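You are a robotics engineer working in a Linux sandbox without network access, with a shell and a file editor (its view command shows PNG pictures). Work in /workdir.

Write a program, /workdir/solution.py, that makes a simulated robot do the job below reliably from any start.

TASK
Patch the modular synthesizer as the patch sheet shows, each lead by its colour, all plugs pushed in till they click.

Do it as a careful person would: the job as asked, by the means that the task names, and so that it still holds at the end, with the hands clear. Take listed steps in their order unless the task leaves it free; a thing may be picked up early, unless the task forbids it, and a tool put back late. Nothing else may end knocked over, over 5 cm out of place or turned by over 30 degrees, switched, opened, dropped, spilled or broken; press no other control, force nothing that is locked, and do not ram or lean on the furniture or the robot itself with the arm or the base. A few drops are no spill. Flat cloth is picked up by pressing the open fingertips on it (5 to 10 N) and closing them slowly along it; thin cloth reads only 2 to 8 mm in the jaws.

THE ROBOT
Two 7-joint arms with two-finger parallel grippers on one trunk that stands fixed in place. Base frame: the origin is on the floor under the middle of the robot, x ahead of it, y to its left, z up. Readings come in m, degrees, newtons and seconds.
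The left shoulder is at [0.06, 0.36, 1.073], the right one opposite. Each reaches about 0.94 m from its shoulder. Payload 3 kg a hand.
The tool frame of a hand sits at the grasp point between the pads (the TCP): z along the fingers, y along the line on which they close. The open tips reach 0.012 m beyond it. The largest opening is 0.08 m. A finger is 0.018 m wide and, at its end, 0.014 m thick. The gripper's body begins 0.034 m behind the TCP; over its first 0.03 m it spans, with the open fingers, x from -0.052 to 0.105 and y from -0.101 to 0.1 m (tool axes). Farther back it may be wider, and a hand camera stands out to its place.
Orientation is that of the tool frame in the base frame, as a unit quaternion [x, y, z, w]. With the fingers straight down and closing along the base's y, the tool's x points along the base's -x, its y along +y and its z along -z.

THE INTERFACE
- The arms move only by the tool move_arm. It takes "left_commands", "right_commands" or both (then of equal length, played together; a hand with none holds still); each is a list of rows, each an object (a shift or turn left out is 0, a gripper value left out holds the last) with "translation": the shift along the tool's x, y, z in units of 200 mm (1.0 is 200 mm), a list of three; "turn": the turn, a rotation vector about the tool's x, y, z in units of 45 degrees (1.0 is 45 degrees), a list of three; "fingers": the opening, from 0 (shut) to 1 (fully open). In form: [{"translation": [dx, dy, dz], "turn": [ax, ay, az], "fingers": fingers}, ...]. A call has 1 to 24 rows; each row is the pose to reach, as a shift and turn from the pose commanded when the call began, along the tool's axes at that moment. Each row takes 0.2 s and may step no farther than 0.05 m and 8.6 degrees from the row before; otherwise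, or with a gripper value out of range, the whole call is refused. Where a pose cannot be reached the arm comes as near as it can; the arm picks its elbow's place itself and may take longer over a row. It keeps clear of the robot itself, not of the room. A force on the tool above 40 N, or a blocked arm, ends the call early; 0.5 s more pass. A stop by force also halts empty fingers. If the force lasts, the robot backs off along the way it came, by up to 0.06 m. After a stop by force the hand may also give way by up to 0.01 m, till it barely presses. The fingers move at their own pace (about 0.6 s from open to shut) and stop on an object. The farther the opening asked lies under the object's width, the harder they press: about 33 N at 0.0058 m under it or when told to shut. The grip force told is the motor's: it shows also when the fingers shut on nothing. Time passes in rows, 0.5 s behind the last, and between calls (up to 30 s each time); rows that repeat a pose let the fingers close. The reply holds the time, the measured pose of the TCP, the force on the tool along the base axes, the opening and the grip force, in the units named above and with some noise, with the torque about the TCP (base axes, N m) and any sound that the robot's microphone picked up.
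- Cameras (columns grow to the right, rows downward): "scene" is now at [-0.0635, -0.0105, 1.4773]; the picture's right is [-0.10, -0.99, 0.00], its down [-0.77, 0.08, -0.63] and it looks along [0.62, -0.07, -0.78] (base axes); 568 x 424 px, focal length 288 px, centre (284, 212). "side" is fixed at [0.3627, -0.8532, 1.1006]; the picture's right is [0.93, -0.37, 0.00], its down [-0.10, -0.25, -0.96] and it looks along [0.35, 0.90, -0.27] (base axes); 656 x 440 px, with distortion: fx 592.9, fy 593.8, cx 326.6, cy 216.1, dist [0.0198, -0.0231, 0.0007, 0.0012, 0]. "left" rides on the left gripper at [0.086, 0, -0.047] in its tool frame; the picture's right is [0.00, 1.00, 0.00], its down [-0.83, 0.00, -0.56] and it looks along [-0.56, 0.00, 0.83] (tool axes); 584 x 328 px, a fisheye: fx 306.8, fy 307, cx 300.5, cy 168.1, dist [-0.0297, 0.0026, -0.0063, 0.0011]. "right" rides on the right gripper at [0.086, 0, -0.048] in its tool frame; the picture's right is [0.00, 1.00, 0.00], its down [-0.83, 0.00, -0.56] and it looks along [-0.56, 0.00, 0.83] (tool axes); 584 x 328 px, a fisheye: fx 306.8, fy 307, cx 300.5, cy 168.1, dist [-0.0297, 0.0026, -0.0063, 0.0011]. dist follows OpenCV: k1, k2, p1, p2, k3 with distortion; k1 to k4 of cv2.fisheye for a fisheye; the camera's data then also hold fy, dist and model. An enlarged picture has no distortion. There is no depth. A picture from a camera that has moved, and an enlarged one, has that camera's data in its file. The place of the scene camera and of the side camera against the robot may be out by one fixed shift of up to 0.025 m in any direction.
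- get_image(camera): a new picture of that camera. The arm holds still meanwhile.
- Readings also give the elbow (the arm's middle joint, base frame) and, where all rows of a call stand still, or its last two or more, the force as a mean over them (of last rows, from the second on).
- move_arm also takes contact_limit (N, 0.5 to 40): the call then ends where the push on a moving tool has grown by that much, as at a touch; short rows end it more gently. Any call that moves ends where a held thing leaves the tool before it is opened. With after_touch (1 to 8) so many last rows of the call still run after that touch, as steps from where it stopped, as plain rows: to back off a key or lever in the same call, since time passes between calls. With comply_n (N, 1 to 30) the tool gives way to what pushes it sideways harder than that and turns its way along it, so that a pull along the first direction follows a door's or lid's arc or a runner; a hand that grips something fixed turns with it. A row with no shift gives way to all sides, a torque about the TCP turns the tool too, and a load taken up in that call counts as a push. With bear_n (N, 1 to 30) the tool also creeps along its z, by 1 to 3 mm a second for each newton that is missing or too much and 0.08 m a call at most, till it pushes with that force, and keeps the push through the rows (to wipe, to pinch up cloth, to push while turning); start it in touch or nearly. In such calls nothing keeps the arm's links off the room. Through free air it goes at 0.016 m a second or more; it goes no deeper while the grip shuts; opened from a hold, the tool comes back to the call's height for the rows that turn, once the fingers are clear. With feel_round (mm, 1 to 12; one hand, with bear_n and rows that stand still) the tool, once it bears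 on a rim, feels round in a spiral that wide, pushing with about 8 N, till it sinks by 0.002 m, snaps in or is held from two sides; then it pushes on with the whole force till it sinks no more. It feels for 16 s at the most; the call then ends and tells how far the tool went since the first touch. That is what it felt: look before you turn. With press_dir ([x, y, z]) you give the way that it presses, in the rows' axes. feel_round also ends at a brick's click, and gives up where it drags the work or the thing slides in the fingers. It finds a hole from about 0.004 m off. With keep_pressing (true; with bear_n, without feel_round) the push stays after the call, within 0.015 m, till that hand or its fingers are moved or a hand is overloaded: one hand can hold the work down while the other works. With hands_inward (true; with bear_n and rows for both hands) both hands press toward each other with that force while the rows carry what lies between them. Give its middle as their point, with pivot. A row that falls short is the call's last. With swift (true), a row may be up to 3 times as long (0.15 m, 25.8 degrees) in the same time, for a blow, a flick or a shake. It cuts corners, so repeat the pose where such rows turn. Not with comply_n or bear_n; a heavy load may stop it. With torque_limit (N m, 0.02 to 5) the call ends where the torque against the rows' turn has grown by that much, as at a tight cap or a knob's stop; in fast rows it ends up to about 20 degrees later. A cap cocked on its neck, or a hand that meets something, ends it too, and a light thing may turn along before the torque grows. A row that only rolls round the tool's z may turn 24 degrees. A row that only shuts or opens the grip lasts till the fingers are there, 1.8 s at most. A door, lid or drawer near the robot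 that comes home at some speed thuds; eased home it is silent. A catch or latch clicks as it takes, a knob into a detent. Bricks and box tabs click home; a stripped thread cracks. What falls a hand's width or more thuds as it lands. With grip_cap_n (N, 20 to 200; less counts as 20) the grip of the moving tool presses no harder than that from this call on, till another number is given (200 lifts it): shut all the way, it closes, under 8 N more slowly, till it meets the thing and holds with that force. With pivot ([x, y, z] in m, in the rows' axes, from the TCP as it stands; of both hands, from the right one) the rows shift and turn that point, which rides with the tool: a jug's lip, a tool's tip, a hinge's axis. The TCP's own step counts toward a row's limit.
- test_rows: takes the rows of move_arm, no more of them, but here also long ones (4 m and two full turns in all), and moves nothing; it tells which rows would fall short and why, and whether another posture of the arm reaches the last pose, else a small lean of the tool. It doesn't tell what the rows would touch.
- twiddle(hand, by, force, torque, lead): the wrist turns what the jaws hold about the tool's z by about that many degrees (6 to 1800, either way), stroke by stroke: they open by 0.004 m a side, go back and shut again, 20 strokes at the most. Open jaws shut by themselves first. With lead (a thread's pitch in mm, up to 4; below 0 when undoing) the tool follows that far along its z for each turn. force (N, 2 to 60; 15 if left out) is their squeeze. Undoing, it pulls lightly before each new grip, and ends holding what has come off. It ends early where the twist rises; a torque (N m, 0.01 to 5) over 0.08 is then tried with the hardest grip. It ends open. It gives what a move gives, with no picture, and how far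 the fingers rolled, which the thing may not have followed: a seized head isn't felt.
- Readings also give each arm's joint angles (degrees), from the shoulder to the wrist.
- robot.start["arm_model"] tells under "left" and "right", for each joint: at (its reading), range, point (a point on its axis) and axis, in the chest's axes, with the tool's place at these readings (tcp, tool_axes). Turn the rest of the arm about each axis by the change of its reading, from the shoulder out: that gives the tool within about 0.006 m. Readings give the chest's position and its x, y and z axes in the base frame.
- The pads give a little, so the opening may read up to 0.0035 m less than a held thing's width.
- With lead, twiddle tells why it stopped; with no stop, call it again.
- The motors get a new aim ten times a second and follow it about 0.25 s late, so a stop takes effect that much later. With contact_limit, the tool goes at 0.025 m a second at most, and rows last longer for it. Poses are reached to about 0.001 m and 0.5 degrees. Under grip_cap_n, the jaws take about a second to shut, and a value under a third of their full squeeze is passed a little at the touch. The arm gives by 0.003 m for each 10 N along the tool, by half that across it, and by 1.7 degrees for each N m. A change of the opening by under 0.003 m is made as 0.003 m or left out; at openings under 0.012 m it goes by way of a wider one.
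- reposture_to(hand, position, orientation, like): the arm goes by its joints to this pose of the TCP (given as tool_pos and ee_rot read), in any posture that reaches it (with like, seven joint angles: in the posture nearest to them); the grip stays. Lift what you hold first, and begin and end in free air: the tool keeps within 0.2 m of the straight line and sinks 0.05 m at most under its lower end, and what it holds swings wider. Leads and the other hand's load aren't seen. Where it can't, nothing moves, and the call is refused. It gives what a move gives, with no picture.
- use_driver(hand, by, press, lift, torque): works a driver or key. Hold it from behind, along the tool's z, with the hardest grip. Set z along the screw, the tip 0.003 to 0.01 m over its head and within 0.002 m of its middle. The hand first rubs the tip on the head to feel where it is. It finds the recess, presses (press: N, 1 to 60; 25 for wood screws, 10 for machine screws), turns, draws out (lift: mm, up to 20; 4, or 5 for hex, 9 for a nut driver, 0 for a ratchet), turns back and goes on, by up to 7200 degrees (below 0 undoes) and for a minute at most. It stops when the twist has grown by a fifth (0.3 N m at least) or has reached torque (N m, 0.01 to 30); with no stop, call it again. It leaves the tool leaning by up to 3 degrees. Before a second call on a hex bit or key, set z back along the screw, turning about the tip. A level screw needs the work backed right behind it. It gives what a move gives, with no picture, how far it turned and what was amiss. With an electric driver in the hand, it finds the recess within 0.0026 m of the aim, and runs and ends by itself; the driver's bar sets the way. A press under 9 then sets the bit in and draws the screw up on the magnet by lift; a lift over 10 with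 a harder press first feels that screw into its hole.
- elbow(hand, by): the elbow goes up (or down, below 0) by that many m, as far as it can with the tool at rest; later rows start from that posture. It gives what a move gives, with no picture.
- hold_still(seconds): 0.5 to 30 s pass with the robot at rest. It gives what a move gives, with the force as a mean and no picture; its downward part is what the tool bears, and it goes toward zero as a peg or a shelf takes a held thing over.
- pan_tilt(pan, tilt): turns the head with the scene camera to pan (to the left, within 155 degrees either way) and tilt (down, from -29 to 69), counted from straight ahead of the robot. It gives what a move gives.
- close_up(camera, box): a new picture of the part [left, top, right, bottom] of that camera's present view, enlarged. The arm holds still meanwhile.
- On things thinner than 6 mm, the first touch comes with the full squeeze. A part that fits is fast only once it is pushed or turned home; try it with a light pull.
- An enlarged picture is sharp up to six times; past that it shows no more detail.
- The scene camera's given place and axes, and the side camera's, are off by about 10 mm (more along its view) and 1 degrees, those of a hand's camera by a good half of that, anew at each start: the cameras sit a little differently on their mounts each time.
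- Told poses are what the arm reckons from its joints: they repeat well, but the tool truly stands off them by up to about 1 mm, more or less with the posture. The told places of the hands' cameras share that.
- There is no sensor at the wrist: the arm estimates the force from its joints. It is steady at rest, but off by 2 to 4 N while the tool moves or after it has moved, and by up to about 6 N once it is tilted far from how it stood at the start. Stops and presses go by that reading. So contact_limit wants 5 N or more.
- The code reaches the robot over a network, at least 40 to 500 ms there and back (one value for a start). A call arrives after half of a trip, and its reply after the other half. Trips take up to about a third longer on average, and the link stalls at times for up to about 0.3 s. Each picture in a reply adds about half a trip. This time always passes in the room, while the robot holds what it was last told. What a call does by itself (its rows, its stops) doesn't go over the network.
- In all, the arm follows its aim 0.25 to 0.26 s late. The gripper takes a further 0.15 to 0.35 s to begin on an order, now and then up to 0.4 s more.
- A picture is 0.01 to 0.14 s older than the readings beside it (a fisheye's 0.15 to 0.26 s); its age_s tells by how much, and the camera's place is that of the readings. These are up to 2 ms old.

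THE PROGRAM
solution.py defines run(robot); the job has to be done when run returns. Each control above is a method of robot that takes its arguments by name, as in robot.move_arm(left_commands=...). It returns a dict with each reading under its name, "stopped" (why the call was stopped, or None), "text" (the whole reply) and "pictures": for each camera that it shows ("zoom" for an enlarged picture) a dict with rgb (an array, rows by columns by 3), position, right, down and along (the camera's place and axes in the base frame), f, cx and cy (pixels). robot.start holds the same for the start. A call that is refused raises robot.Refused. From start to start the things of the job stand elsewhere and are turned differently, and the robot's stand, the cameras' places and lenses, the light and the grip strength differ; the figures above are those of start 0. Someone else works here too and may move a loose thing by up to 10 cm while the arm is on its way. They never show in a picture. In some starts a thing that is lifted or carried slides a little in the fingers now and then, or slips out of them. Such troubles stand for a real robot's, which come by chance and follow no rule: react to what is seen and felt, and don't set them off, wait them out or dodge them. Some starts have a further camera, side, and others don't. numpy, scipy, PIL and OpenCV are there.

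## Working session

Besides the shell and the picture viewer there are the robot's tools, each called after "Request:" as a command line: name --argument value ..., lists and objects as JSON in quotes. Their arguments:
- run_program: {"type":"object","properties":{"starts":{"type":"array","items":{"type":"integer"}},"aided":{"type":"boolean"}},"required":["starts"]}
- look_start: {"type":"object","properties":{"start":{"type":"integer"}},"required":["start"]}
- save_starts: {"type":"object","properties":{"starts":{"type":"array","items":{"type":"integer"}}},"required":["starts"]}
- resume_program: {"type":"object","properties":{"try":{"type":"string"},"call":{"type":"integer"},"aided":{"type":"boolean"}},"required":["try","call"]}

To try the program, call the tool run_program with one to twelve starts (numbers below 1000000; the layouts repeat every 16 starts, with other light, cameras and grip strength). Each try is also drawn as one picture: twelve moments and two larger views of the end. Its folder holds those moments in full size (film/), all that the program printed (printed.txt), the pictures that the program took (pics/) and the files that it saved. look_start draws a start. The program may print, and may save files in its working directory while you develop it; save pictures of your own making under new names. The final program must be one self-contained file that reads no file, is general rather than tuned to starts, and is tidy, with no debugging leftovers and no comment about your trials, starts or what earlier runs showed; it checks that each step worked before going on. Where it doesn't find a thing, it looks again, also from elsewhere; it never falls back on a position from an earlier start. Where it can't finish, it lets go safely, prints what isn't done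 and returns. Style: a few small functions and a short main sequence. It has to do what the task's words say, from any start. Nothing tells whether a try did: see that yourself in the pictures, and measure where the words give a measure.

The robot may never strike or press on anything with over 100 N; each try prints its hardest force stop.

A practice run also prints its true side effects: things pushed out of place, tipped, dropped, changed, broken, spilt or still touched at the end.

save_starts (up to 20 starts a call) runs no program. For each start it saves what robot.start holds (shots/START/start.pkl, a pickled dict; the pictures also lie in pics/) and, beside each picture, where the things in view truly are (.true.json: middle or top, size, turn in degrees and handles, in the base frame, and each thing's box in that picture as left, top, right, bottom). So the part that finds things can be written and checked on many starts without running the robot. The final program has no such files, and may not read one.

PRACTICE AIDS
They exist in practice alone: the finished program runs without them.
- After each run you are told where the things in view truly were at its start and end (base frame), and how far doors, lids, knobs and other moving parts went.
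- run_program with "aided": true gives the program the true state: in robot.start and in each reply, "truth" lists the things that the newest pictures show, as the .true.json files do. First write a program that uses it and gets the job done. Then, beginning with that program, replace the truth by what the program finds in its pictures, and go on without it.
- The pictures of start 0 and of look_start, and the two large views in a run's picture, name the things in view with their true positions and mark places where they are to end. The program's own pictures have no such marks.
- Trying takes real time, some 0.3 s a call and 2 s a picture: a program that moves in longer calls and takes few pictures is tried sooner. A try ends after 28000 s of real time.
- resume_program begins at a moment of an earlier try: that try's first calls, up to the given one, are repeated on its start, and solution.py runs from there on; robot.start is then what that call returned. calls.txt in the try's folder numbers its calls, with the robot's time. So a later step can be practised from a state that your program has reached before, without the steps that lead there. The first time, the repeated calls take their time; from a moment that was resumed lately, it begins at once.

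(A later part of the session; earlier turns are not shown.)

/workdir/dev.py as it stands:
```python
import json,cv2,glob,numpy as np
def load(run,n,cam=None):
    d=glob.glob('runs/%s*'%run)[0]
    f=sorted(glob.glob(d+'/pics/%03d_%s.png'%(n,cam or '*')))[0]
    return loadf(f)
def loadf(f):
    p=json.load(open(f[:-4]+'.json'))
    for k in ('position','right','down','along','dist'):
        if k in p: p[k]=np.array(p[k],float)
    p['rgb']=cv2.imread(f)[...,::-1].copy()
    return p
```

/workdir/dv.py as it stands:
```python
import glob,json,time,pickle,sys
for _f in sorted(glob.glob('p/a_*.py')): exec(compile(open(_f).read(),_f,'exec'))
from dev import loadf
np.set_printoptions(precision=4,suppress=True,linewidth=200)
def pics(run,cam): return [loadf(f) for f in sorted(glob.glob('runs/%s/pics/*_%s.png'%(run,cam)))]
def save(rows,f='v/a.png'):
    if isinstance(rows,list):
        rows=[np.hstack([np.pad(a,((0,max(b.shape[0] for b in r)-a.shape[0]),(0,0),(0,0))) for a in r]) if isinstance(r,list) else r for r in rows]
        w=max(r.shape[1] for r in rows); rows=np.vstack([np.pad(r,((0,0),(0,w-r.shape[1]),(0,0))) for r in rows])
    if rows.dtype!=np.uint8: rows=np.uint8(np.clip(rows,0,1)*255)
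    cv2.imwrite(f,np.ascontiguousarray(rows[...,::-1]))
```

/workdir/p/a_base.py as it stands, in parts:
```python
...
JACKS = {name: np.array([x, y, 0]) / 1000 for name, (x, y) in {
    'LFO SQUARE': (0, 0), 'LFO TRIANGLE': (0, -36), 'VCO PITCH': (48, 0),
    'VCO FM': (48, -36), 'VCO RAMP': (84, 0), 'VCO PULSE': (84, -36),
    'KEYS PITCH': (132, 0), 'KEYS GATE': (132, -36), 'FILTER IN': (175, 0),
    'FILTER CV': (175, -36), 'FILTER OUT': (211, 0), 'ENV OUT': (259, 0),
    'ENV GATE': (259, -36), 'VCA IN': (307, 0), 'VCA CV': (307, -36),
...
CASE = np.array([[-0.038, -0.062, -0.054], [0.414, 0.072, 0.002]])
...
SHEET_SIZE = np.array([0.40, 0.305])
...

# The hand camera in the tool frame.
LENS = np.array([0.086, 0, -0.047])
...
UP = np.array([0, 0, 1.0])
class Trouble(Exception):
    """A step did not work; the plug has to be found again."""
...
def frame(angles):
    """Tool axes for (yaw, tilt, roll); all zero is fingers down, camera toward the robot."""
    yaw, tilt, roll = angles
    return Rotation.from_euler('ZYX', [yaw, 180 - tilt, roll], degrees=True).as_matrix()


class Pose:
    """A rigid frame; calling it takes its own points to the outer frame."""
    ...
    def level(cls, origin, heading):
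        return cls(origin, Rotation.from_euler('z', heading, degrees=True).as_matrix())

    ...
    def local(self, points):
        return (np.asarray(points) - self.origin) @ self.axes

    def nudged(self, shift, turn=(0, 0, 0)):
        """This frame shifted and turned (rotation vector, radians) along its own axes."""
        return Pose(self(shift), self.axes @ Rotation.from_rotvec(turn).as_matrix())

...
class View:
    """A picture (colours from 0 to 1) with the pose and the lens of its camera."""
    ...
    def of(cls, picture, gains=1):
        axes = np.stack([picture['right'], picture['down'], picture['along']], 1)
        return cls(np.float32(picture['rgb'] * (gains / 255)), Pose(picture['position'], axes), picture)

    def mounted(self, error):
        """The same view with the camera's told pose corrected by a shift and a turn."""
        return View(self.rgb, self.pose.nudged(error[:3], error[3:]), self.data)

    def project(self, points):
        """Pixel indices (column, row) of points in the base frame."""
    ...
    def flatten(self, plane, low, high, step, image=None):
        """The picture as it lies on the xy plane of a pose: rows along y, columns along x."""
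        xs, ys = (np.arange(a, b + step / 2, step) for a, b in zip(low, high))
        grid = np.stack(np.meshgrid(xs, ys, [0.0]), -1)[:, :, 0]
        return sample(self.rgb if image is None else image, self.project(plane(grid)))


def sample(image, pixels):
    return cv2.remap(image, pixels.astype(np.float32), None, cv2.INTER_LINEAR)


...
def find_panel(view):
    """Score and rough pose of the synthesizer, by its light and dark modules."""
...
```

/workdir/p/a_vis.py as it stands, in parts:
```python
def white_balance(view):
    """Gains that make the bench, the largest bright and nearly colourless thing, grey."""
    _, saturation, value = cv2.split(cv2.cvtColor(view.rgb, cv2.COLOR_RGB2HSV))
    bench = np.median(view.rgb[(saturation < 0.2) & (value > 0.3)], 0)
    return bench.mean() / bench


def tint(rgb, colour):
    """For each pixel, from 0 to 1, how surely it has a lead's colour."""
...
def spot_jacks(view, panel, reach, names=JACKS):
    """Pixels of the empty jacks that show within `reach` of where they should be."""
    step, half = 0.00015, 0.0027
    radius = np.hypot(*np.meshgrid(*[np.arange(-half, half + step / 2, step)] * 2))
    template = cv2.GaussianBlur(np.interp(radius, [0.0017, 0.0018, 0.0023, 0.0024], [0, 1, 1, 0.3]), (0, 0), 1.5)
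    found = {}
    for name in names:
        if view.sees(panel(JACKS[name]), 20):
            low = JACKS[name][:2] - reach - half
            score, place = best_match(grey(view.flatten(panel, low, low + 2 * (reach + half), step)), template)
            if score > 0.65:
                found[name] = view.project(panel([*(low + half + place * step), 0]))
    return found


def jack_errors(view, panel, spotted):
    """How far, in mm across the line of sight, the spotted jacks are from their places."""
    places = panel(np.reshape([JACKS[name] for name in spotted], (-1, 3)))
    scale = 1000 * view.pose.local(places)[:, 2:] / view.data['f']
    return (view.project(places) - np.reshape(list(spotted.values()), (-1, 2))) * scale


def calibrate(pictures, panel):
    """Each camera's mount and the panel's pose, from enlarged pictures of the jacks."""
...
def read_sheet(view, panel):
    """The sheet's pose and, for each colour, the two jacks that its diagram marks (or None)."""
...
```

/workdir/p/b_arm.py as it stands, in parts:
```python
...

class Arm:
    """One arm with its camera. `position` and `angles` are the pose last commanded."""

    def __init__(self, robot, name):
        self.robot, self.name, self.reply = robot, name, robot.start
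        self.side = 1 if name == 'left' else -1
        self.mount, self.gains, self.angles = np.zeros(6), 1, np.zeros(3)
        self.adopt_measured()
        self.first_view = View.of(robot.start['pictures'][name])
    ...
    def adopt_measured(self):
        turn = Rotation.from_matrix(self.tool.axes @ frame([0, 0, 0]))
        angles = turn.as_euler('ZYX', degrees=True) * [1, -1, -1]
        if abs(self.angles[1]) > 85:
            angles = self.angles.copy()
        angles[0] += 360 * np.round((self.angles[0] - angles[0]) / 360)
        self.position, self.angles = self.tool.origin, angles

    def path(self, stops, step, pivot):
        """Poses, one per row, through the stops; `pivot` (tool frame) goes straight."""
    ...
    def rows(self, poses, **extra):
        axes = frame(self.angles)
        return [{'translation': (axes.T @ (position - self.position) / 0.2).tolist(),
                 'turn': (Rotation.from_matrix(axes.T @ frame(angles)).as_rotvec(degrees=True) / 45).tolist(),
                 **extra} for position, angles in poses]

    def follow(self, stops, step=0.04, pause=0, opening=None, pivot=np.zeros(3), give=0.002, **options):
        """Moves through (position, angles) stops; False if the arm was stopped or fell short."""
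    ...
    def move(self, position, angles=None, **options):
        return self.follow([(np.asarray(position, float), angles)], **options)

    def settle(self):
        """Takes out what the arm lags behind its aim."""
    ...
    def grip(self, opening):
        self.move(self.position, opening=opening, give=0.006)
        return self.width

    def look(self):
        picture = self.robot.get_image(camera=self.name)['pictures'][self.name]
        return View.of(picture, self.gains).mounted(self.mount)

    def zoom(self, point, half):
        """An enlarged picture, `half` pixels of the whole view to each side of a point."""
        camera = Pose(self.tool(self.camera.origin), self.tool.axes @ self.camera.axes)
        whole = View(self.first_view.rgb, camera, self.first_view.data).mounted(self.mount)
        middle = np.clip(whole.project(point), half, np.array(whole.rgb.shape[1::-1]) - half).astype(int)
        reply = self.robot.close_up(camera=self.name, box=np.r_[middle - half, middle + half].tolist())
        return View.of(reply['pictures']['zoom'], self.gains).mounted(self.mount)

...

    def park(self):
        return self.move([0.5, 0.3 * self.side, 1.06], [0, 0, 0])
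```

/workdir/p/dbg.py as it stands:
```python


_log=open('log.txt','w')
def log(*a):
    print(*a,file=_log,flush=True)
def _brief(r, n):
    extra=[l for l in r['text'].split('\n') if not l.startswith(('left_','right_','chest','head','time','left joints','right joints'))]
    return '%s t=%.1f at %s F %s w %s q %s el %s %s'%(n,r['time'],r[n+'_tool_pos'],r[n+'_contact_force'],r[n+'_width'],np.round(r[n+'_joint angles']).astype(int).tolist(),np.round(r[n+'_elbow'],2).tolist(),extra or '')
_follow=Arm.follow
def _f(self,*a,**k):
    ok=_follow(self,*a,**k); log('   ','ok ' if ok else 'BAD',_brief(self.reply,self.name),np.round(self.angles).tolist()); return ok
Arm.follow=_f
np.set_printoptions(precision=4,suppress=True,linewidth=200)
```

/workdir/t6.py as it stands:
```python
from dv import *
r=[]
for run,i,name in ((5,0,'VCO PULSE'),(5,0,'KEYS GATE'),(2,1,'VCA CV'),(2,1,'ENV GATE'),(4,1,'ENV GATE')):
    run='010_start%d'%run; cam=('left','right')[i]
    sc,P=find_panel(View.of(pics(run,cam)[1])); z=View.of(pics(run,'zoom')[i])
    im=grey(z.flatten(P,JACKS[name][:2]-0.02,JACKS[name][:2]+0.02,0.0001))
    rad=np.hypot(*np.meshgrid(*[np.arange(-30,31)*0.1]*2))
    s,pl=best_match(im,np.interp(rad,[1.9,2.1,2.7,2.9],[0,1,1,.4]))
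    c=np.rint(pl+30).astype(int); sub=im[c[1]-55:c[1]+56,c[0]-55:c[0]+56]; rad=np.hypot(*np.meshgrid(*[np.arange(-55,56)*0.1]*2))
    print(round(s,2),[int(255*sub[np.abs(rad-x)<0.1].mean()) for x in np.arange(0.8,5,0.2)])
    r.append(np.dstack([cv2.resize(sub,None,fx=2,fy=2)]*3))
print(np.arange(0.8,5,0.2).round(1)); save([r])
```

```bash
cd /workdir && python3 - <<'EOF'
s=open('/workdir/p/a_vis.py').read()
s=s.replace("step, half = 0.00015, 0.0027","step, half = 0.00015, 0.003")
s=s.replace("cv2.GaussianBlur(np.interp(radius, [0.0017, 0.0018, 0.0023, 0.0024], [0, 1, 1, 0.3]), (0, 0), 1.5)","np.interp(radius, [0.0019, 0.0026, 0.0028, 0.0034], [0, 1, 1, 0.45])")
s=s.replace("score > 0.65","score > 0.7")
open('/workdir/p/a_vis.py','w').write(s)
s=open('/workdir/p/a_base.py').read()
s=s.replace('''# The hand camera in''','''# A plug in its own frame: x along the pin, origin on the shoulder that seats on the jack.
PIN, BARREL, RELIEF, PLUG_RADIUS = 0.014, 0.024, 0.010, 0.0055

# The hand camera in''')
open('/workdir/p/a_base.py','w').write(s)
EOF
cat > p/a_wplug.py <<'EOF'


def ring(x, radius, squareness=2.0):
    turn = np.linspace(0, 2 * np.pi, 24, endpoint=False)
    round_ = np.stack([np.cos(turn), np.sin(turn)], 1)
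    return np.c_[np.full(24, x), radius * round_ / np.linalg.norm(round_, squareness, 1, True)]


# Corners of the plug's convex parts: barrel, strain relief and pin.
PLUG_PARTS = [np.vstack([ring(0, PLUG_RADIUS, 3.5), ring(-BARREL, PLUG_RADIUS, 3.5)]),
              np.vstack([ring(-BARREL, 0.0036), ring(-BARREL - RELIEF, 0.0025)]),
              np.vstack([ring(0, 0.00175), ring(PIN - 0.002, 0.00175), ring(PIN, 0.001)])]


def spot_plugs(view, tints, plane, low, high):
    """Scores and rough poses of plug-shaped patches of colour that lie on a level plane."""
    step, headings = 0.0012, np.arange(0, 360, 10)
    flat = view.flatten(plane, low, high, step, tints)
    left, top, width, height = cv2.boundingRect(cv2.erode(np.uint8(flat > 0.5), np.ones((4, 4))))
    if width == 0:
        return []
    flat = np.pad(flat, 45)[top:top + height + 90, left:left + width + 90]
    x, y = np.meshgrid(*[np.arange(-40, 41) * step] * 2)
    scores = []
    for heading in np.radians(headings):
        along, across = x * np.cos(heading) + y * np.sin(heading), np.abs(y * np.cos(heading) - x * np.sin(heading))
        zones = [(0.9, (np.abs(along) < 0.011) & (across < 0.0048)),
                 (0.25, (np.abs(along + 0.024) < 0.011) & (across < 0.002)),
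                 (-0.8, (np.abs(along) < 0.02) & (np.abs(across - 0.0105) < 0.002)),
                 (-0.3, (np.abs(along - 0.021) < 0.005) & (across < 0.005))]
        scores.append(cv2.filter2D(flat, -1, np.float32(sum(gain * zone / zone.sum() for gain, zone in zones))))
    best, found = np.max(scores, 0), []
    while best.max() > 0.55 and len(found) < 4:
        row, column = np.unravel_index(best.argmax(), best.shape)
        heading = headings[np.argmax([score[row, column] for score in scores])]
        middle = plane([*(low + step * (np.array([column + left, row + top]) - 45)), 0])
        found.append((best.max(), Pose.level(middle, plane.heading + heading).nudged([BARREL / 2, 0, 0])))
        cv2.circle(best, (int(column), int(row)), 12, 0, -1)
    return found


def outline(view, plug, spacing):
    """Points of the plug on its outline, their outward directions in the picture, and their parts."""
    hulls, found = [], []
    for corners in PLUG_PARTS:
        pixels = view.project(plug(corners))
        order = cv2.convexHull(np.float32(pixels), returnPoints=False)[:, 0]
        sides = np.roll(pixels[order], -1, 0) - pixels[order]
        lengths = np.linalg.norm(sides, axis=1) + 1e-9
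        hulls.append((corners[order], pixels[order], sides[:, ::-1] * [1, -1] / lengths[:, None], lengths))
    for part, (corners, _, normals, lengths) in enumerate(hulls):
        place = np.interp(np.arange(0, lengths.sum(), spacing), np.r_[0, np.cumsum(lengths)], range(len(lengths) + 1))
        side, share = place.astype(int), place[:, None] % 1
        points = corners[side] * (1 - share) + np.roll(corners, -1, 0)[side] * share
        pixels = view.project(plug(points))
        outside = np.all([((pixels[:, None] - rim) * outward).sum(2).max(1) > 1.5
                          for other, (_, rim, outward, _) in enumerate(hulls) if other != part], 0)
        found.append((points[outside], normals[side][outside], np.full(outside.sum(), part)))
    return [np.concatenate(items) for items in zip(*found)]


def find_edges(view, tints, pixels, normals, coloured, reach):
    """How far along each normal the plug's edge lies, and how clearly it shows (0 to 1)."""
    steps, gap = np.arange(-reach - 3, reach + 3.1, 0.25), 12
    lines = pixels[:, None] + normals[:, None] * steps[:, None]
    rgb, inside = cv2.GaussianBlur(sample(view.rgb, lines), (13, 1), 3), sample(tints, lines)
    contrast = np.linalg.norm(np.gradient(rgb, axis=1), axis=2)[:, gap:-gap] * 4
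    before, after = inside[:, :-2 * gap], inside[:, 2 * gap:]
    fitting = np.where(coloured[:, None], before - after > 0.35, before < 0.5)
    evidence = contrast * fitting * (1 - 0.6 * (steps[gap:-gap] / reach) ** 2)
    in_view = np.all((pixels > 4) & (pixels < np.array(view.rgb.shape[1::-1]) - 5), 1)
    return steps[gap + evidence.argmax(1)], np.clip(evidence.max(1) / 0.03, 0, 1) * in_view


def fit_plug(views, colour, plug, expected, shows=None, reaches=(0.005, 0.003, 0.0015, 0.0008, 0.0005)):
    """The pose that fits the plug's outline to the views, and the share of the barrel's outline that fits.

    `expected(pose)` gives the errors of what is known beforehand, in standard deviations, and
    `shows(points)` tells which points are not hidden.
    """
    tints = [tint(view.rgb, colour) for view in views]
    for reach in reaches:
        measured = []
        for view, image in zip(views, tints):
            scale = view.data['f'] / view.pose.local(plug.origin)[2]
            points, normals, parts = outline(view, plug, 0.0004 * scale)
            pixels = view.project(plug(points))
            offsets, weights = find_edges(view, image, pixels, normals, parts < 2, max(2, reach * scale))
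            weights = weights * np.array([1, 0.6, 0.6])[parts] * (shows(plug(points)) if shows else 1)
            measured.append((view, points, normals, (pixels * normals).sum(1) + offsets, weights, scale, parts))

        def gaps(pose):
            return [((view.project(pose(points)) * normals).sum(1) - edge) / scale
                    for view, points, normals, edge, _, scale, _ in measured]

        def errors(x):
            pose, slack = plug.nudged(x[:3], x[3:]), reach / 3
            soft = [np.arcsinh(gap / slack) / (1 + (gap / slack) ** 2) ** 0.125 * item[4] * 0.4
                    for gap, item in zip(gaps(pose), measured)]
            return np.concatenate([*soft, expected(pose)])

        x = least_squares(errors, np.zeros(6), x_scale=[0.001] * 3 + [0.05] * 3, max_nfev=8).x
        plug = plug.nudged(x[:3], x[3:])
    fits = [((np.abs(gap) < 0.0004) & (item[4] > 0.3))[item[6] == 0].mean() for gap, item in zip(gaps(plug), measured)]
    return plug, min(fits)
EOF
cat >> dv.py <<'EOF'
def draw(view,plug,col=(0,1,0),im=None):
    im=view.rgb.copy() if im is None else im
    pts,n,parts=outline(view,plug,4)
    for q in view.project(plug(pts)): cv2.circle(im,(int(round(q[0]*16)),int(round(q[1]*16))),12,col,-1,cv2.LINE_AA,4)
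    return im
EOF
cat > t7.py <<'EOF'
from dv import *
ims=[]
for s in range(16):
    st=pickle.load(open(f'shots/{s}/start.pkl','rb')); T=json.load(open(f'shots/{s}/pics/000_scene.true.json'))['things']
    o=[]
    for c,cols in(('left',['yellow','red','blue']),('right',['purple','green','orange','pink'])):
        v=View.of(st['pictures'][c]); v=View.of(st['pictures'][c],white_balance(v)); sc,P=find_panel(v)
        for col in cols:
            t=time.time()
            f=spot_plugs(v,tint(v.rgb,col),P.nudged([0,0,-0.048]),np.array([-0.45,-0.3]),np.array([0.83,0.13]))
            tr=[x['centre'] for x in T if x['name']==col+' plug']
            o.append(col[:3]+':'+','.join('%.2f/%s/%d'%(a,'%d'%(1000*min(np.linalg.norm(p([-0.01,0,0])-q) for q in tr)) if tr else '-',p.heading) for a,p in f))
    print(s,' '.join(o),round(time.time()-t,2))
EOF
python3 t6.py >/dev/null; python3 t7.py
```

```text
0 yel:1.14/12/-116,1.14/11/-116,0.82/31/74,0.79/29/53 red:0.96/9/-96,0.95/11/-96,0.80/35/74,0.70/29/94 blu:1.13/9/-86,1.12/8/-86,0.81/27/84,0.80/26/84 pur:1.12/-/74,1.12/-/74,0.93/-/-116,0.91/-/-116 gre:1.11/7/64,1.09/6/64,0.84/12/-126,0.84/11/-126 ora:1.11/3/114,1.09/4/114,1.04/298/4,0.89/209/-176 pin:0.86/-/53,0.82/-/64,0.78/-/-106,0.74/-/-106 0.15
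1 yel:1.13/7/-114,1.10/8/-114,0.82/12/56,0.80/11/56 red:1.00/11/-114,0.98/11/-114,0.87/11/56,0.86/10/56 blu:1.13/8/-94,1.12/8/-94,0.84/10/76,0.83/9/76 pur:1.12/-/106,1.12/-/106,0.92/-/-84,0.90/-/-84 gre:1.11/5/106,1.11/7/106,0.83/24/-84,0.83/23/-84 ora:1.11/6/56,1.09/6/56,0.82/20/-134,0.80/20/-134 pin:1.09/-/76,1.00/-/86,0.84/-/-94,0.79/-/-94 0.15
2 yel:1.07/3/-82,1.02/4/-82,0.81/18/98,0.78/19/118 red:0.92/9/-72,0.87/12/-72,0.75/25/98,0.73/27/98 blu:1.10/2/-92,1.04/4/-92,0.87/20/78,0.81/20/78 pur:1.09/-/78,1.09/-/78,0.92/-/-112,0.91/-/-112 gre:1.07/7/78,1.02/7/78,0.83/17/-92,0.79/18/-92 ora:1.09/3/108,1.09/4/108,0.88/228/-2,0.81/18/-62 pin:0.97/-/68,0.90/-/68,0.77/-/-102,0.77/-/-102 0.21
3 yel:1.14/3/-102,1.14/5/-102,0.85/14/88,0.84/14/88 red:1.12/2/-102,1.10/4/-102,0.83/16/88,0.82/15/68 blu:1.08/3/-122,1.06/3/-112,0.79/15/48,0.78/16/48 pur:1.12/-/68,1.10/-/68,0.90/-/-102,0.86/-/-112 gre:1.13/7/78,1.12/7/78,0.81/19/-92,0.80/19/-92 ora:1.13/6/88,1.12/6/88,1.09/108/178,0.87/122/-2 pin:0.97/-/108,0.80/-/-62,0.78/-/-92,0.75/-/-72 0.11
4 yel:1.14/4/-100,1.14/3/-100,0.85/21/70,0.83/20/70 red:1.09/4/-89,1.07/4/-89,0.80/21/80,0.78/20/80 blu:1.13/4/-89,0.80/21/100,0.64/12/-89,0.61/36/100 pur:1.10/-/118,1.06/-/118,0.82/-/-72,0.81/-/-72 gre:1.02/5/58,0.98/4/58,0.78/22/-131,0.76/21/-122 ora:1.07/5/78,1.04/4/78,0.92/259/-2,0.89/19/-92 pin:1.12/-/88,1.11/-/88,0.82/-/-92,0.81/-/-92 0.15
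5 yel:1.11/2/-72,1.08/2/-72,0.80/16/98,0.79/19/98 red:1.04/1/-102,0.83/17/68,0.72/31/78,0.62/109/88 blu:1.14/4/-52,1.13/3/-52,0.80/19/118,0.79/18/118 pur:1.12/-/78,1.10/-/78,0.90/-/-102,0.89/-/-102 gre:1.08/5/128,1.07/6/128,0.78/13/-42,0.77/12/-42 ora:1.14/8/78,1.14/9/78,0.88/268/8,0.88/133/-162 pin:1.00/-/88,0.92/-/88,0.82/-/-82,0.81/-/-82 0.25
6 yel:1.03/15/-72,1.00/16/-72,0.79/15/98,0.77/20/98 red:1.00/21/-112,0.99/21/-112,0.88/11/68,0.81/12/58 blu:1.10/10/-72,1.08/13/-72,0.78/14/98,0.75/16/98 pur:1.07/-/96,1.05/-/96,0.84/-/-94,0.82/-/-94 gre:1.07/2/116,1.05/3/96,0.80/15/-84,0.76/15/-74 ora:1.12/2/96,1.12/1/96,0.93/117/176,0.90/238/-4 pin:1.05/-/66,1.01/-/66,0.77/-/-104,0.75/-/-104 0.14
7 yel:1.12/14/-102,1.08/14/-102,0.85/22/68,0.84/21/68 red: blu:1.13/15/-62,1.11/13/-62,0.81/12/128,0.78/12/128 pur:1.12/-/108,1.11/-/108,0.91/-/-82,0.88/-/-82 gre:1.11/9/88,1.10/8/88,0.83/14/-102,0.81/12/-102 ora:1.12/10/78,1.11/9/78,0.95/303/8,0.87/168/-172 pin:1.07/-/78,1.00/-/78,0.83/-/-91,0.77/-/-91 0.16
8 yel:1.13/7/-100,1.11/6/-100,0.86/12/90,0.84/14/90 red:1.08/8/-79,1.07/8/-79,0.80/13/90,0.80/13/90 blu:1.14/9/-109,1.13/10/-109,0.80/10/60,0.79/10/60 pur:1.05/-/68,1.04/-/68,0.91/-/-122,0.89/-/-112 gre:1.08/5/68,1.07/6/68,0.81/16/-122,0.80/17/-122 ora:1.12/3/68,1.11/1/68,0.87/242/-2,0.85/307/-2 pin:1.05/-/68,1.01/-/68,0.79/-/-122,0.78/-/-122 0.25
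9 yel:1.14/2/-117,1.14/2/-117,0.85/18/52,0.83/19/52 red:1.03/6/-68,0.98/6/-68,0.77/25/102,0.75/23/122 blu:1.12/1/-88,1.12/2/-88,0.82/19/82,0.82/19/82 pur:1.10/-/120,1.08/-/120,0.87/-/-69,0.86/-/-69 gre:1.08/11/110,1.07/8/120,0.81/18/-79,0.81/18/-79 ora:1.13/7/130,1.10/10/120,0.90/283/0,0.81/266/0 pin:1.14/-/80,1.14/-/90,0.85/-/-89,0.84/-/-89 0.24
10 yel:1.13/13/-79,1.10/13/-79,0.80/22/90,0.78/20/90 red:1.08/16/-69,1.05/16/-69,0.78/24/100,0.76/26/120 blu:1.10/11/-49,1.10/10/-49,0.78/27/140,0.76/25/140 pur:1.04/-/60,1.02/-/60,0.82/-/-120,0.80/-/-120 gre:1.01/6/110,0.98/5/110,0.72/22/-89,0.71/22/-69 ora:1.08/5/100,1.08/5/100,0.91/134/180,0.86/256/0 pin:1.10/-/120,1.07/-/120,0.84/-/-49,0.82/-/-49 0.17
11 yel:1.10/5/-127,1.09/1/-117,0.88/15/42,0.85/18/52 red:1.02/4/-58,0.96/5/-48,0.77/30/112,0.74/23/142 blu:1.13/4/-78,1.12/3/-78,0.76/22/112,0.75/22/92 pur:1.13/-/100,1.13/-/100,0.87/-/-89,0.86/-/-89 gre:1.10/11/110,1.06/10/130,0.81/27/-79,0.76/20/-29 ora:1.13/9/70,1.13/6/70,0.98/277/0,0.86/215/0 pin:1.05/-/60,1.02/-/60,0.78/-/-130,0.76/-/-109 0.18
12 yel:1.08/6/-106,1.08/5/-106,0.85/16/63,0.84/14/63 red:1.00/5/-76,0.95/8/-86,0.79/21/104,0.72/17/93 blu:1.09/5/-86,1.08/4/-86,0.75/18/83,0.74/20/83 pur:1.03/-/104,0.82/-/-76,0.65/-/104 gre:1.04/12/93,1.04/11/93,0.82/29/-96,0.81/30/-96 ora:1.06/13/134,1.05/12/124,0.77/30/-66,0.76/31/-36 pin:1.13/-/93,1.11/-/93,0.83/-/-76,0.81/-/-76 0.17
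13 yel:1.14/6/-106,1.14/6/-106,0.84/22/63,0.83/23/63 red:1.10/3/-116,1.09/3/-116,0.84/19/43,0.81/20/43 blu:1.13/6/-106,1.12/8/-106,0.81/22/83,0.77/25/83 pur:1.11/-/124,1.08/-/124,0.88/-/-66,0.85/-/-66 gre:1.11/4/93,1.10/3/93,0.80/18/-96,0.77/18/-96 ora:1.13/2/63,1.13/2/63,0.80/18/-126,0.79/18/-126 pin:1.12/-/83,1.07/-/83,0.83/-/-96,0.82/-/-96 0.2
14 yel:1.10/6/-109,0.79/23/60,0.66/12/-100,0.59/38/60 red:1.13/1/-89,1.13/1/-89,0.80/18/80,0.80/18/80 blu:1.12/3/-79,0.82/6/-89,0.81/269/-89,0.74/18/90 pur:1.06/-/68,1.04/-/68,0.89/-/-122,0.87/-/-112 gre:1.06/2/98,1.04/2/98,0.79/17/-92,0.78/18/-92 ora:1.13/1/98,1.12/1/98,1.02/171/178,0.85/209/-2 pin:1.06/-/88,1.00/-/88,0.81/-/-92,0.79/-/-92 0.21
15 yel:1.14/8/-106,1.13/8/-106,0.83/16/64,0.81/16/64 red:1.11/7/-96,1.08/7/-96,0.80/15/94,0.79/18/74 blu:1.14/10/-86,1.13/9/-86,0.77/15/84,0.76/14/104 pur:1.04/-/62,1.03/-/62,0.80/-/-117,0.79/-/-117 gre:1.09/9/82,1.07/7/82,0.76/27/-88,0.76/25/-88 ora:1.12/4/82,1.08/2/82,0.92/296/2,0.90/177/-168 pin:1.15/-/72,1.14/-/72,0.80/-/-98,0.79/-/-98 0.27
```

```bash
cd /workdir && python3 - <<'EOF'
s=open('/workdir/p/a_wplug.py').read()
s=s.replace("""        cv2.circle(best, (int(column), int(row)), 12, 0, -1)
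""","""        rear = np.array([column, row]) - 22 * np.array([np.cos(np.radians(heading)), np.sin(np.radians(heading))])
        cv2.line(best, (int(column), int(row)), rear.astype(int).tolist(), 0, 14)
        cv2.circle(best, (int(column), int(row)), 10, 0, -1)
""")
open('/workdir/p/a_wplug.py','w').write(s)
s=open('/workdir/p/b_arm.py').read()
i=s.index("    def park(self):")
s=s[:i]+'''    def reaches(self, stops):
        """Whether the arm can go through the stops from where it is."""
        poses = self.path(stops, 0.2, np.zeros(3))
        picked = poses[:-1][::max(1, len(poses) // 8)] + poses[-1:]
        return 'every row is in reach' in self.robot.test_rows(**{self.name + '_commands': self.rows(picked)})['text']

    def reposture(self, position, angles, joints):
        """Goes by the joints, so that the elbow stays in; only for an empty hand in free air."""
        self.reply = self.robot.reposture_to(hand=self.name, position=np.asarray(position).tolist(), like=joints,
                                             orientation=Rotation.from_matrix(frame(angles)).as_quat().tolist())
        self.position, self.angles = np.array(position, float), np.array(angles, float)
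        if self.reply['stopped'] or np.linalg.norm(self.tool.origin - position) > 0.003:
            self.adopt_measured()

    def park(self):
        """Goes up and out of the other arm's way."""
        home = np.array([0.48, 0.3 * self.side, 1.06])
        if np.linalg.norm(self.position - home) < 0.01:
            return
        if self.position[2] < 0.98:
            self.move([*self.position[:2], 1.0])
        if abs(self.angles[1]) > 50:
            self.reposture(home, [0, 0, 0], HOME_JOINTS)
        else:
            self.move(home, [0, 0, 0], step=0.048)
'''
s=s.replace('''class Arm:''','''HOME_JOINTS = [5, -15, 0, 135, 0, 60, 5]
SIDEWAYS_JOINTS = [10, 35, 0, 108, 100, 80, -145]


class Arm:''')
open('/workdir/p/b_arm.py','w').write(s)
EOF
cat > p/c_job.py <<'EOF'


# ---------------------------------------------------------------- the bench

def box_points(low, high, spacing=0.012):
    axes = [np.linspace(a, b, int(np.ceil((b - a) / spacing)) + 1) for a, b in zip(low, high)]
    return np.stack(np.meshgrid(*axes), -1).reshape(-1, 3)


# Points that fill the hand, in the tool frame: fingers, palm, wrist, a box on its back, camera.
FINGERS = box_points([-0.009, -0.027, -0.035], [0.009, 0.027, 0.012])
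HAND = np.vstack([box_points([-0.016, -0.1, -0.05], [0.016, 0.1, -0.036]),
                  box_points([-0.028, -0.103, -0.1], [0.028, 0.103, -0.055]),
                  box_points([-0.05, -0.05, -0.25], [0.05, 0.05, -0.11], 0.03),
                  box_points([-0.052, -0.016, -0.064], [-0.034, 0.016, -0.034]),
                  box_points([0.076, -0.014, -0.074], [0.108, 0.014, -0.04])])


class Bench:
    """What is known of the synthesizer, the sheet and the plugs that are in."""

    def __init__(self, robot):
        self.hands = [Arm(robot, 'left'), Arm(robot, 'right')]
        self.panel = self.sheet = self.patch = None
        self.seated = {}

    @property
    def level(self):
        return self.panel.origin[2] + CASE[0, 2]

    def other(self, hand):
        return self.hands[hand is self.hands[0]]

    def facing(self, yaw=0, tilt=0):
        """Tool angles, with the yaw counted from square to the panel."""
        return np.array([self.panel.heading + 90 + yaw, tilt, 0])

    def obstacles(self):
        """Boxes (pose, low corner, high corner): case, knobs, sheet and seated plugs."""
        boxes = [(self.panel, *CASE), (self.panel, [-0.01, 0.03, 0], [0.39, 0.05, 0.016]),
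                 (self.sheet, [-0.005, 0, -0.03], [*(SHEET_SIZE + 0.005), 0.005])]
        return boxes + [(self.panel, JACKS[name] - [0.007, 0.007, 0], JACKS[name] + [0.007, 0.007, 0.045])
                        for name in self.seated]

    def clearance(self, points):
        """The least distance of the points from the obstacles (below 0 inside one)."""
        gaps = []
        for pose, low, high in self.obstacles():
            local = pose.local(points)
            beyond = np.maximum(low - local, local - high)
            gaps.append((np.linalg.norm(np.maximum(beyond, 0), axis=1) + np.minimum(beyond.max(1), 0)).min())
        return min(gaps)

    def without_obstacles(self, view, image, first=0):
        """The image blacked out where the obstacles show."""
        image = image.copy()
        for pose, low, high in self.obstacles()[first:]:
            pixels = view.project(pose(box_points(low, high, 0.05)))
            cv2.fillConvexPoly(image, cv2.convexHull(np.int32(np.clip(pixels, -3000, 3000))), 0)
        return image

    def loose_plugs(self, view, colour):
        """Rough poses of the plugs of a colour that lie on the bench or on the panel, best first."""
        tints = tint(view.rgb, colour)
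        on_bench = spot_plugs(view, self.without_obstacles(view, tints),
                              self.panel.nudged([0, 0, CASE[0, 2] + PLUG_RADIUS]), [-0.45, -0.3], [0.83, 0.2])
        on_panel = spot_plugs(view, self.without_obstacles(view, tints, 2),
                              self.panel.nudged([0, 0, PLUG_RADIUS]), CASE[0, :2] + [0.012, 0], CASE[1, :2] - [0.012, 0])
        return [plug for _, plug in sorted(on_bench + on_panel, key=lambda item: -item[0])]


def locate_panel(bench):
    """Looks from more and more places until the synthesizer shows."""
    for ahead, aside in ((0.55, 0.2), (0.48, 0.3), (0.6, 0.15)):
        found = []
        for hand in bench.hands:
            hand.move([ahead, aside * hand.side, 1.06], [0, 10, 0], opening=0, pause=1)
            hand.gains = hand.gains * white_balance(hand.look())
            found.append(find_panel(hand.look()))
        score, bench.panel = max(found, key=lambda item: item[0])
        if score > 0.7:
            return
    raise Trouble('the synthesizer was not found')


def survey(bench):
    """Finds the synthesizer, calibrates both hand cameras on its jacks and reads the sheet."""
    locate_panel(bench)
    pictures, sheet_views = [], []
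    for index, hand in enumerate(bench.hands):
        bench.other(hand).park()
        hand.move(bench.panel([0.19 - 0.08 * hand.side, -0.15, 0.2]), bench.facing(0, 35), pause=1)
        sheet_views.append(hand.look())
        middle = bench.panel([0.19 - 0.1 * hand.side, -0.018, 0])
        for yaw, tilt, distance in ((0, 28, 0.16), (-35, 5, 0.2), (20, 0, 0.17), (70, 25, 0.17)):
            hand.aim(middle, bench.facing(yaw * hand.side, tilt), distance)
            pictures.append((index, hand.zoom(middle, 125)))
    mounts, bench.panel, counts, errors = calibrate(pictures, bench.panel)
    log('calibration', mounts.ravel(), bench.panel.origin, bench.panel.heading, counts, np.percentile(np.abs(errors), [50, 90, 100]))
    if sorted(counts)[1] < 3 or np.percentile(np.abs(errors), 80) > 1:
        raise Trouble('the jacks did not show well enough')
    for hand, mount, view in zip(bench.hands, mounts, sheet_views):
        hand.mount = mount
        if not bench.patch:
            bench.sheet, bench.patch = read_sheet(view.mounted(mount), bench.panel)
    if not bench.patch:
        raise Trouble('the patch sheet could not be read')


# ---------------------------------------------------------------- picking up

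def grasps(bench, hand, plug):
    """Costs and poses (position, angles) in which the hand can take a lying plug, best first."""
    pitch = np.degrees(np.arcsin(plug.axes[2, 0]))
    yaw = (plug.heading * hand.side - 180 + 215) % 360 - 215
    floor = max(bench.level + 0.001, plug([-0.014, 0, 0])[2] - PLUG_RADIUS + 0.0005)
    found = []
    for tilt, tilt_cost in ((-15, 0), (-28, 1), (-2, 1.5), (-40, 3), (10, 4)):
        for roll in (0, -9, 9, -17, 17):
            for skew in (0, -12, 12, -24, 24):
                angles = np.array([(yaw + skew) * hand.side, tilt - np.clip(pitch, -15, 15), roll])
                axes = frame(angles)
                position = plug([-0.0125, 0, 0]) - axes @ [0, 0, 0.0065]
                position[2] = floor - (FINGERS * [1, 0.85, 1] @ axes.T)[:, 2].min()
                body = Pose(position, axes)(HAND)
                room = min(bench.clearance(body), body[:, 2].min() - bench.level,
                           bench.clearance(Pose(position + 0.008 * UP, axes)(FINGERS)) + 0.003)
                cost = (tilt_cost + (roll / 7) ** 2 + (skew / 10) ** 2 + max(0, 0.012 - room) * 400
                        + max(0, yaw + skew - 105) / 6 + max(0, -40 - yaw - skew) / 20)
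                if room > 0.003:
                    found.append((cost, position, angles))
    return sorted(found, key=lambda item: item[0])


def lying(bench, guess):
    """What is known beforehand of a plug that lies about."""
    def expected(plug):
        return [(plug([-0.012, 0, 0])[2] - guess([-0.012, 0, 0])[2]) / 0.006, plug.axes[2, 0] / 0.15, plug.axes[2, 1] / 0.2]
    return expected


def search(bench, colour, hand, near):
    """Looks from above, first near a place (panel x), until plugs of the colour show."""
    for looker, x, y in [(hand, near, -0.16), (hand, 0.19 - 0.3 * hand.side, -0.12), (hand, 0.19, -0.2),
                         (bench.other(hand), 0.19 + 0.3 * hand.side, -0.12)]:
        bench.other(looker).park()
        looker.move(bench.panel([x, y, 0.22]), bench.facing(0, 3), opening=0, pause=1)
        plugs = bench.loose_plugs(looker.look(), colour)
        log('search', colour, [(bench.panel.local(p.origin).round(3).tolist(), round(p.heading)) for p in plugs])
        if plugs:
            return plugs
    raise Trouble(f'no loose {colour} plug shows')


def choose_grasp(bench, hand, plugs):
    """The cheapest grasp of any of the plugs that is in the hand's reach."""
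    options = [(cost + 0.5 * rank, plug, position, angles) for rank, plug in enumerate(plugs[:2])
               for cost, position, angles in grasps(bench, hand, plug)]
    for cost, plug, position, angles in sorted(options, key=lambda item: item[0])[:25]:
        if hand.reaches([(position + 0.12 * UP, angles), (position, angles)]):
            log('grasp', round(cost, 1), position, angles.round())
            return plug, position, angles
    raise Trouble('no way to take the plug')


def pick_up(bench, hand, colour, plugs):
    """Takes a plug by its barrel, pin toward the camera; gives its pose in the tool frame."""
    plug, position, angles = choose_grasp(bench, hand, plugs)
    views = []
    for height, aside in ((0.13, 0.04), (0.07, 0)):
        above = position + height * UP + aside * frame(angles)[:, 1] * np.sign(-frame(angles)[0, 1])
        if not hand.move(above, angles, opening=PICK_OPENING, pause=2):
            raise Trouble('the way to the plug is blocked')
        views.append(hand.zoom(plug([-0.008, 0, 0]), 70))
        again = [seen for seen in bench.loose_plugs(views[-1], colour) if np.linalg.norm(seen.origin - plug.origin) < 0.02]
        start = again[0] if again and len(views) == 1 else plug
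        plug, quality = fit_plug(views, colour, start, lying(bench, start))
        show('pick', views[-1], plug, quality, bench.panel.local(plug.origin), plug.heading, plug.axes[2])
    if quality < 0.5:
        raise Trouble('the plug is not where it was seen')
    _, position, angles = choose_grasp(bench, hand, [plug])
    hand.follow([(position + 0.07 * UP, angles), (position + 0.016 * UP, angles)], step=0.03)
    hand.settle()
    if not hand.move(position, step=0.004, contact_limit=8):
        hand.move(hand.position + 0.001 * UP)
    log('short by', hand.tool.origin[2] - position[2])
    if hand.tool.origin[2] - position[2] > 0.006:
        raise Trouble('the fingers landed on something')
    hand.grip(0)
    check_hold(hand)
    pin = hand.tool.axes.T @ plug.axes[:, 0]
    return in_fingers(hand.tool.local(plug.origin), np.degrees(np.arctan2(pin[0], pin[2])))


# ---------------------------------------------------------------- regripping

PICK_OPENING = 0.024
PLUG_LEAN, PLUG_SHOULDER = 25, np.array([0.0096, 0, 0.0193])


def in_fingers(shoulder, lean):
    """A plug's pose in the tool frame, its pin leaning from the fingers toward the camera."""
    return Pose([shoulder[0], 0, shoulder[2]], Rotation.from_euler('y', lean - 90, degrees=True).as_matrix())


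def lean_of(held):
    return np.degrees(np.arctan2(held.axes[0, 0], held.axes[2, 0]))


def check_hold(hand):
    if not 0.008 < hand.width < 0.0135:
        raise Trouble('the plug is not in the fingers')


def measure_held(hand, colour, held, leeway=1.0):
    """The held plug's pose in the tool frame, as the hand's own camera shows it."""
    tool = hand.tool
    view = hand.zoom(tool(held([0.002, 0, 0])), 50)
    view = View(view.rgb, Pose(tool.local(view.pose.origin), tool.axes.T @ view.pose.axes), view.data)

    def expected(plug):
        return np.r_[(plug.origin - held.origin) / [0.002 * leeway, 0.001, 0.002 * leeway],
                     Rotation.from_matrix(held.axes.T @ plug.axes).as_rotvec(degrees=True) / [3, 4 * leeway, 1.5]]

    def shows(points):
        return np.where((np.abs(points[:, 0]) < 0.01) & (points[:, 2] < 0.013), 0.03, 1)

    plug, quality = fit_plug([view], colour, held, expected, shows)
    show('held', view, plug, quality, plug.origin * 1000, lean_of(plug), plug([PIN, 0, 0]) * 1000)
    return plug


def regrip(bench, hand, colour, held, station, via):
    """Lets the other hand hold the pin while this one takes the barrel along its fingers."""
    helper, rise = bench.other(hand), 15
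    angles = bench.facing(90 * hand.side, lean_of(held) - 90 - rise)
    if not hand.follow([*via, (station - frame(angles) @ held.origin, angles)], step=0.03, pause=1):
        raise Trouble('the plug did not get to the other hand')
    check_hold(hand)
    sideways = bench.facing(90 * hand.side, 90)
    inward = frame(sideways)[:, 2]
    waiting = station - 0.12 * inward
    waiting[2] = max(waiting[2], bench.level + 0.25)
    helper.reposture(waiting, sideways, SIDEWAYS_JOINTS)
    helper.move(station - 0.06 * inward, opening=0.022)
    held = measure_held(hand, colour, held, 2)
    plug = Pose(hand.tool(held.origin), hand.tool.axes @ held.axes)
    helper.move(plug([0.009, 0, 0]) - 0.007 * inward, step=0.02)
    helper.settle()
    if not 0.001 < helper.grip(0) < 0.005:
        raise Trouble('the other hand missed the pin')
    hand.grip(0.022)
    angles = hand.angles + [0, PLUG_LEAN - lean_of(held), 0]
    hand.move(plug.origin - frame(angles) @ PLUG_SHOULDER, angles, pivot=np.array([0, 0, 0.006]), pause=1)
    hand.settle()
    hand.grip(0)
    check_hold(hand)
    helper.grip(0.022)
    helper.follow([(station - 0.08 * inward, None), (waiting, None)])
    held = measure_held(hand, colour, in_fingers(PLUG_SHOULDER, PLUG_LEAN))
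    helper.park()
    return held


# ---------------------------------------------------------------- plugging in

def upright(bench, held, tip):
    """The tool pose that holds the plug upright with its tip at a place."""
    angles = bench.facing(0, lean_of(held))
    return tip - frame(angles) @ held([PIN, 0, 0]), angles


def sight_jack(bench, hand, name):
    """The jack's place as this hand's camera sees it and its neighbours from close by."""
    view = hand.zoom(bench.panel(JACKS[name]), 110)
    spotted = spot_jacks(view, bench.panel, 0.004, [jack for jack in JACKS if jack not in bench.seated])
    shift = least_squares(lambda x: np.r_[jack_errors(view, bench.panel.nudged(x), spotted).ravel(), x / [0.01, 0.01, 0.003]],
                          np.zeros(3), x_scale=0.001, loss='cauchy', f_scale=0.2).x
    log('jack', name, list(spotted), shift * 1000, jack_errors(view, bench.panel.nudged(shift), spotted).round(2).tolist())
    return bench.panel(JACKS[name] + shift)


def push_in(bench, hand, colour, held, name):
    """Feels for the jack's hole with short pokes, then pushes the plug home."""
    jack = sight_jack(bench, hand, name)
    for across, back in ((0, 0), (0, 1.5), (0, -1.5), (1.4, 0), (-1.4, 0), (0, 3), (0, -3)):
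        held = measure_held(hand, colour, held, 0.5)
        aim = jack + bench.panel.axes @ [across, back, 0] / 1000
        position, angles = upright(bench, held, aim)
        hand.move(position + 0.002 * UP, angles, step=0.02)
        hand.settle()
        hand.move(position - 0.005 * UP, step=0.0035, give=0.01)
        depth = position[2] - hand.tool.origin[2]
        log('poke', across, back, 'depth', round(depth * 1000, 1), bench.panel.axes.T @ (hand.tool(held([PIN, 0, 0])) - jack) * 1000)
        if depth > 0.002:
            break
        hand.move(position + 0.012 * UP, pause=1)
        check_hold(hand)
    else:
        raise Trouble('the hole was not found')
    slant = bench.panel.axes @ [0, 0.2, -1]
    for beyond in (0.006, 0.009):
        hand.follow([(position - (PIN - 0.004) * UP, None), (position - PIN * UP + beyond * slant, None)],
                    step=0.003, give=0.015)
        clicked = 'snap' in hand.reply['text']
        log('push', clicked, 'depth', round((position[2] - hand.tool.origin[2]) * 1000, 1))
        if clicked:
            break
    hand.move(position - (PIN + 0.0005) * UP, give=0.01)
    log('seated', bench.panel.axes.T @ (hand.tool(held([0, 0, 0])) - jack) * 1000, hand.reply[hand.name + '_contact_force'])
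    if not clicked:
        raise Trouble('the plug did not click')
    bench.seated[name] = colour
    hand.grip(0.018)
    hand.follow([(hand.position - 0.04 * frame(hand.angles)[:, 2], None),
                 (hand.position + bench.panel.axes @ [0, -0.03, 0.1], None)], step=0.02)


def plug_in(bench, colour, name, anchor):
    """Brings a loose plug of the colour to the jack; `anchor` is the jack that has its other end."""
    jack = JACKS[name]
    hand = bench.hands[int(bench.panel(jack)[1] < (0 if not anchor else -0.1 * bench.last.side))]
    bench.last = hand
    near = JACKS[anchor][0] if anchor else 0.19 - 0.22 * hand.side
    held = pick_up(bench, hand, colour, search(bench, colour, hand, near))
    lifted = hand.position + (0.1 if anchor else 0.2) * UP
    if anchor:
        station = bench.panel([JACKS[anchor][0] + 0.03 * hand.side, -0.15, 0.12])
    else:
        station = bench.panel([np.clip(jack[0], 0.09, 0.29), -0.19, 0.28])
    held = regrip(bench, hand, colour, held, station, [(lifted, None)])
    if anchor:
        tips = [jack + [0, -0.05, 0.12], jack + [0, 0.05, 0.12], jack + [0, 0.045, 0.05]]
    else:
        tips = [[jack[0] - 0.05 * hand.side, -0.23, 0.27], [jack[0] - 0.05 * hand.side, -0.23, 0.19],
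                jack + [0, -0.06, 0.1]]
    turning = (hand.position - 0.02 * frame(hand.angles)[:, 2], bench.facing(60 * hand.side, -10))
    stops = [turning] + [upright(bench, held, bench.panel(tip)) for tip in tips + [jack + [0, 0, 0.04]]]
    if not hand.follow(stops, step=0.02, pause=2):
        raise Trouble('the plug did not get to the jack')
    check_hold(hand)
    push_in(bench, hand, colour, held, name)


def run(robot):
    bench = Bench(robot)
    survey(bench)
    order = sorted(bench.patch, key=lambda colour: (-sum(JACKS[name][1] for name in bench.patch[colour]),
                                                    abs(JACKS[bench.patch[colour][0]][0] - JACKS[bench.patch[colour][1]][0])))
    log(order)
    for colour in order[:LIMIT]:
        first, second = sorted(bench.patch[colour], key=lambda name: -abs(JACKS[name][0] - 0.17))
        try:
            log('=====', colour, first)
            plug_in(bench, colour, first, None)
            log('=====', colour, second)
            plug_in(bench, colour, second, first)
        except Trouble as trouble:
            print(colour, trouble)
            snapshot(bench)
            return
        snapshot(bench)
    for hand in bench.hands:
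        hand.park()
    print('seated', len(bench.seated))
EOF
cat >> p/dbg.py <<'EOF'
LIMIT=7
_count=[0]
def show(kind,view,plug,*info):
    _count[0]+=1
    im=view.rgb.copy(); pts,n,parts=outline(view,plug,7)
    for q in view.project(plug(pts)): cv2.circle(im,(int(round(q[0]*16)),int(round(q[1]*16))),14,(0,1,1),-1,cv2.LINE_8,4)
    cv2.imwrite('d%03d_%s.jpg'%(_count[0],kind),np.uint8(np.clip(im,0,1)*255)[...,::-1])
    log('show',_count[0],kind,*[np.round(i,3) for i in info])
def snapshot(bench):
    for h in bench.hands:
        if h.width>0.013 or h.width<0.001: h.park()
    r=bench.hands[0].robot
    v=View.of(r.get_image(camera='scene')['pictures']['scene']); q=v.project(bench.panel([0.19,-0.06,0])); s=v.data['f']/288
    r.close_up(camera='scene',box=[int(q[0]-115*s),int(q[1]-65*s),int(q[0]+115*s),int(q[1]+65*s)])
EOF
cat > mk.sh <<'EOF'
cd /workdir; cat p/a_base.py p/a_vis.py p/a_wplug.py p/b_arm.py p/c_job.py p/dbg.py "$@" > solution.py; python3 -m py_compile solution.py; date
EOF
sh mk.sh
```

```text
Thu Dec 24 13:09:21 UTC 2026
```

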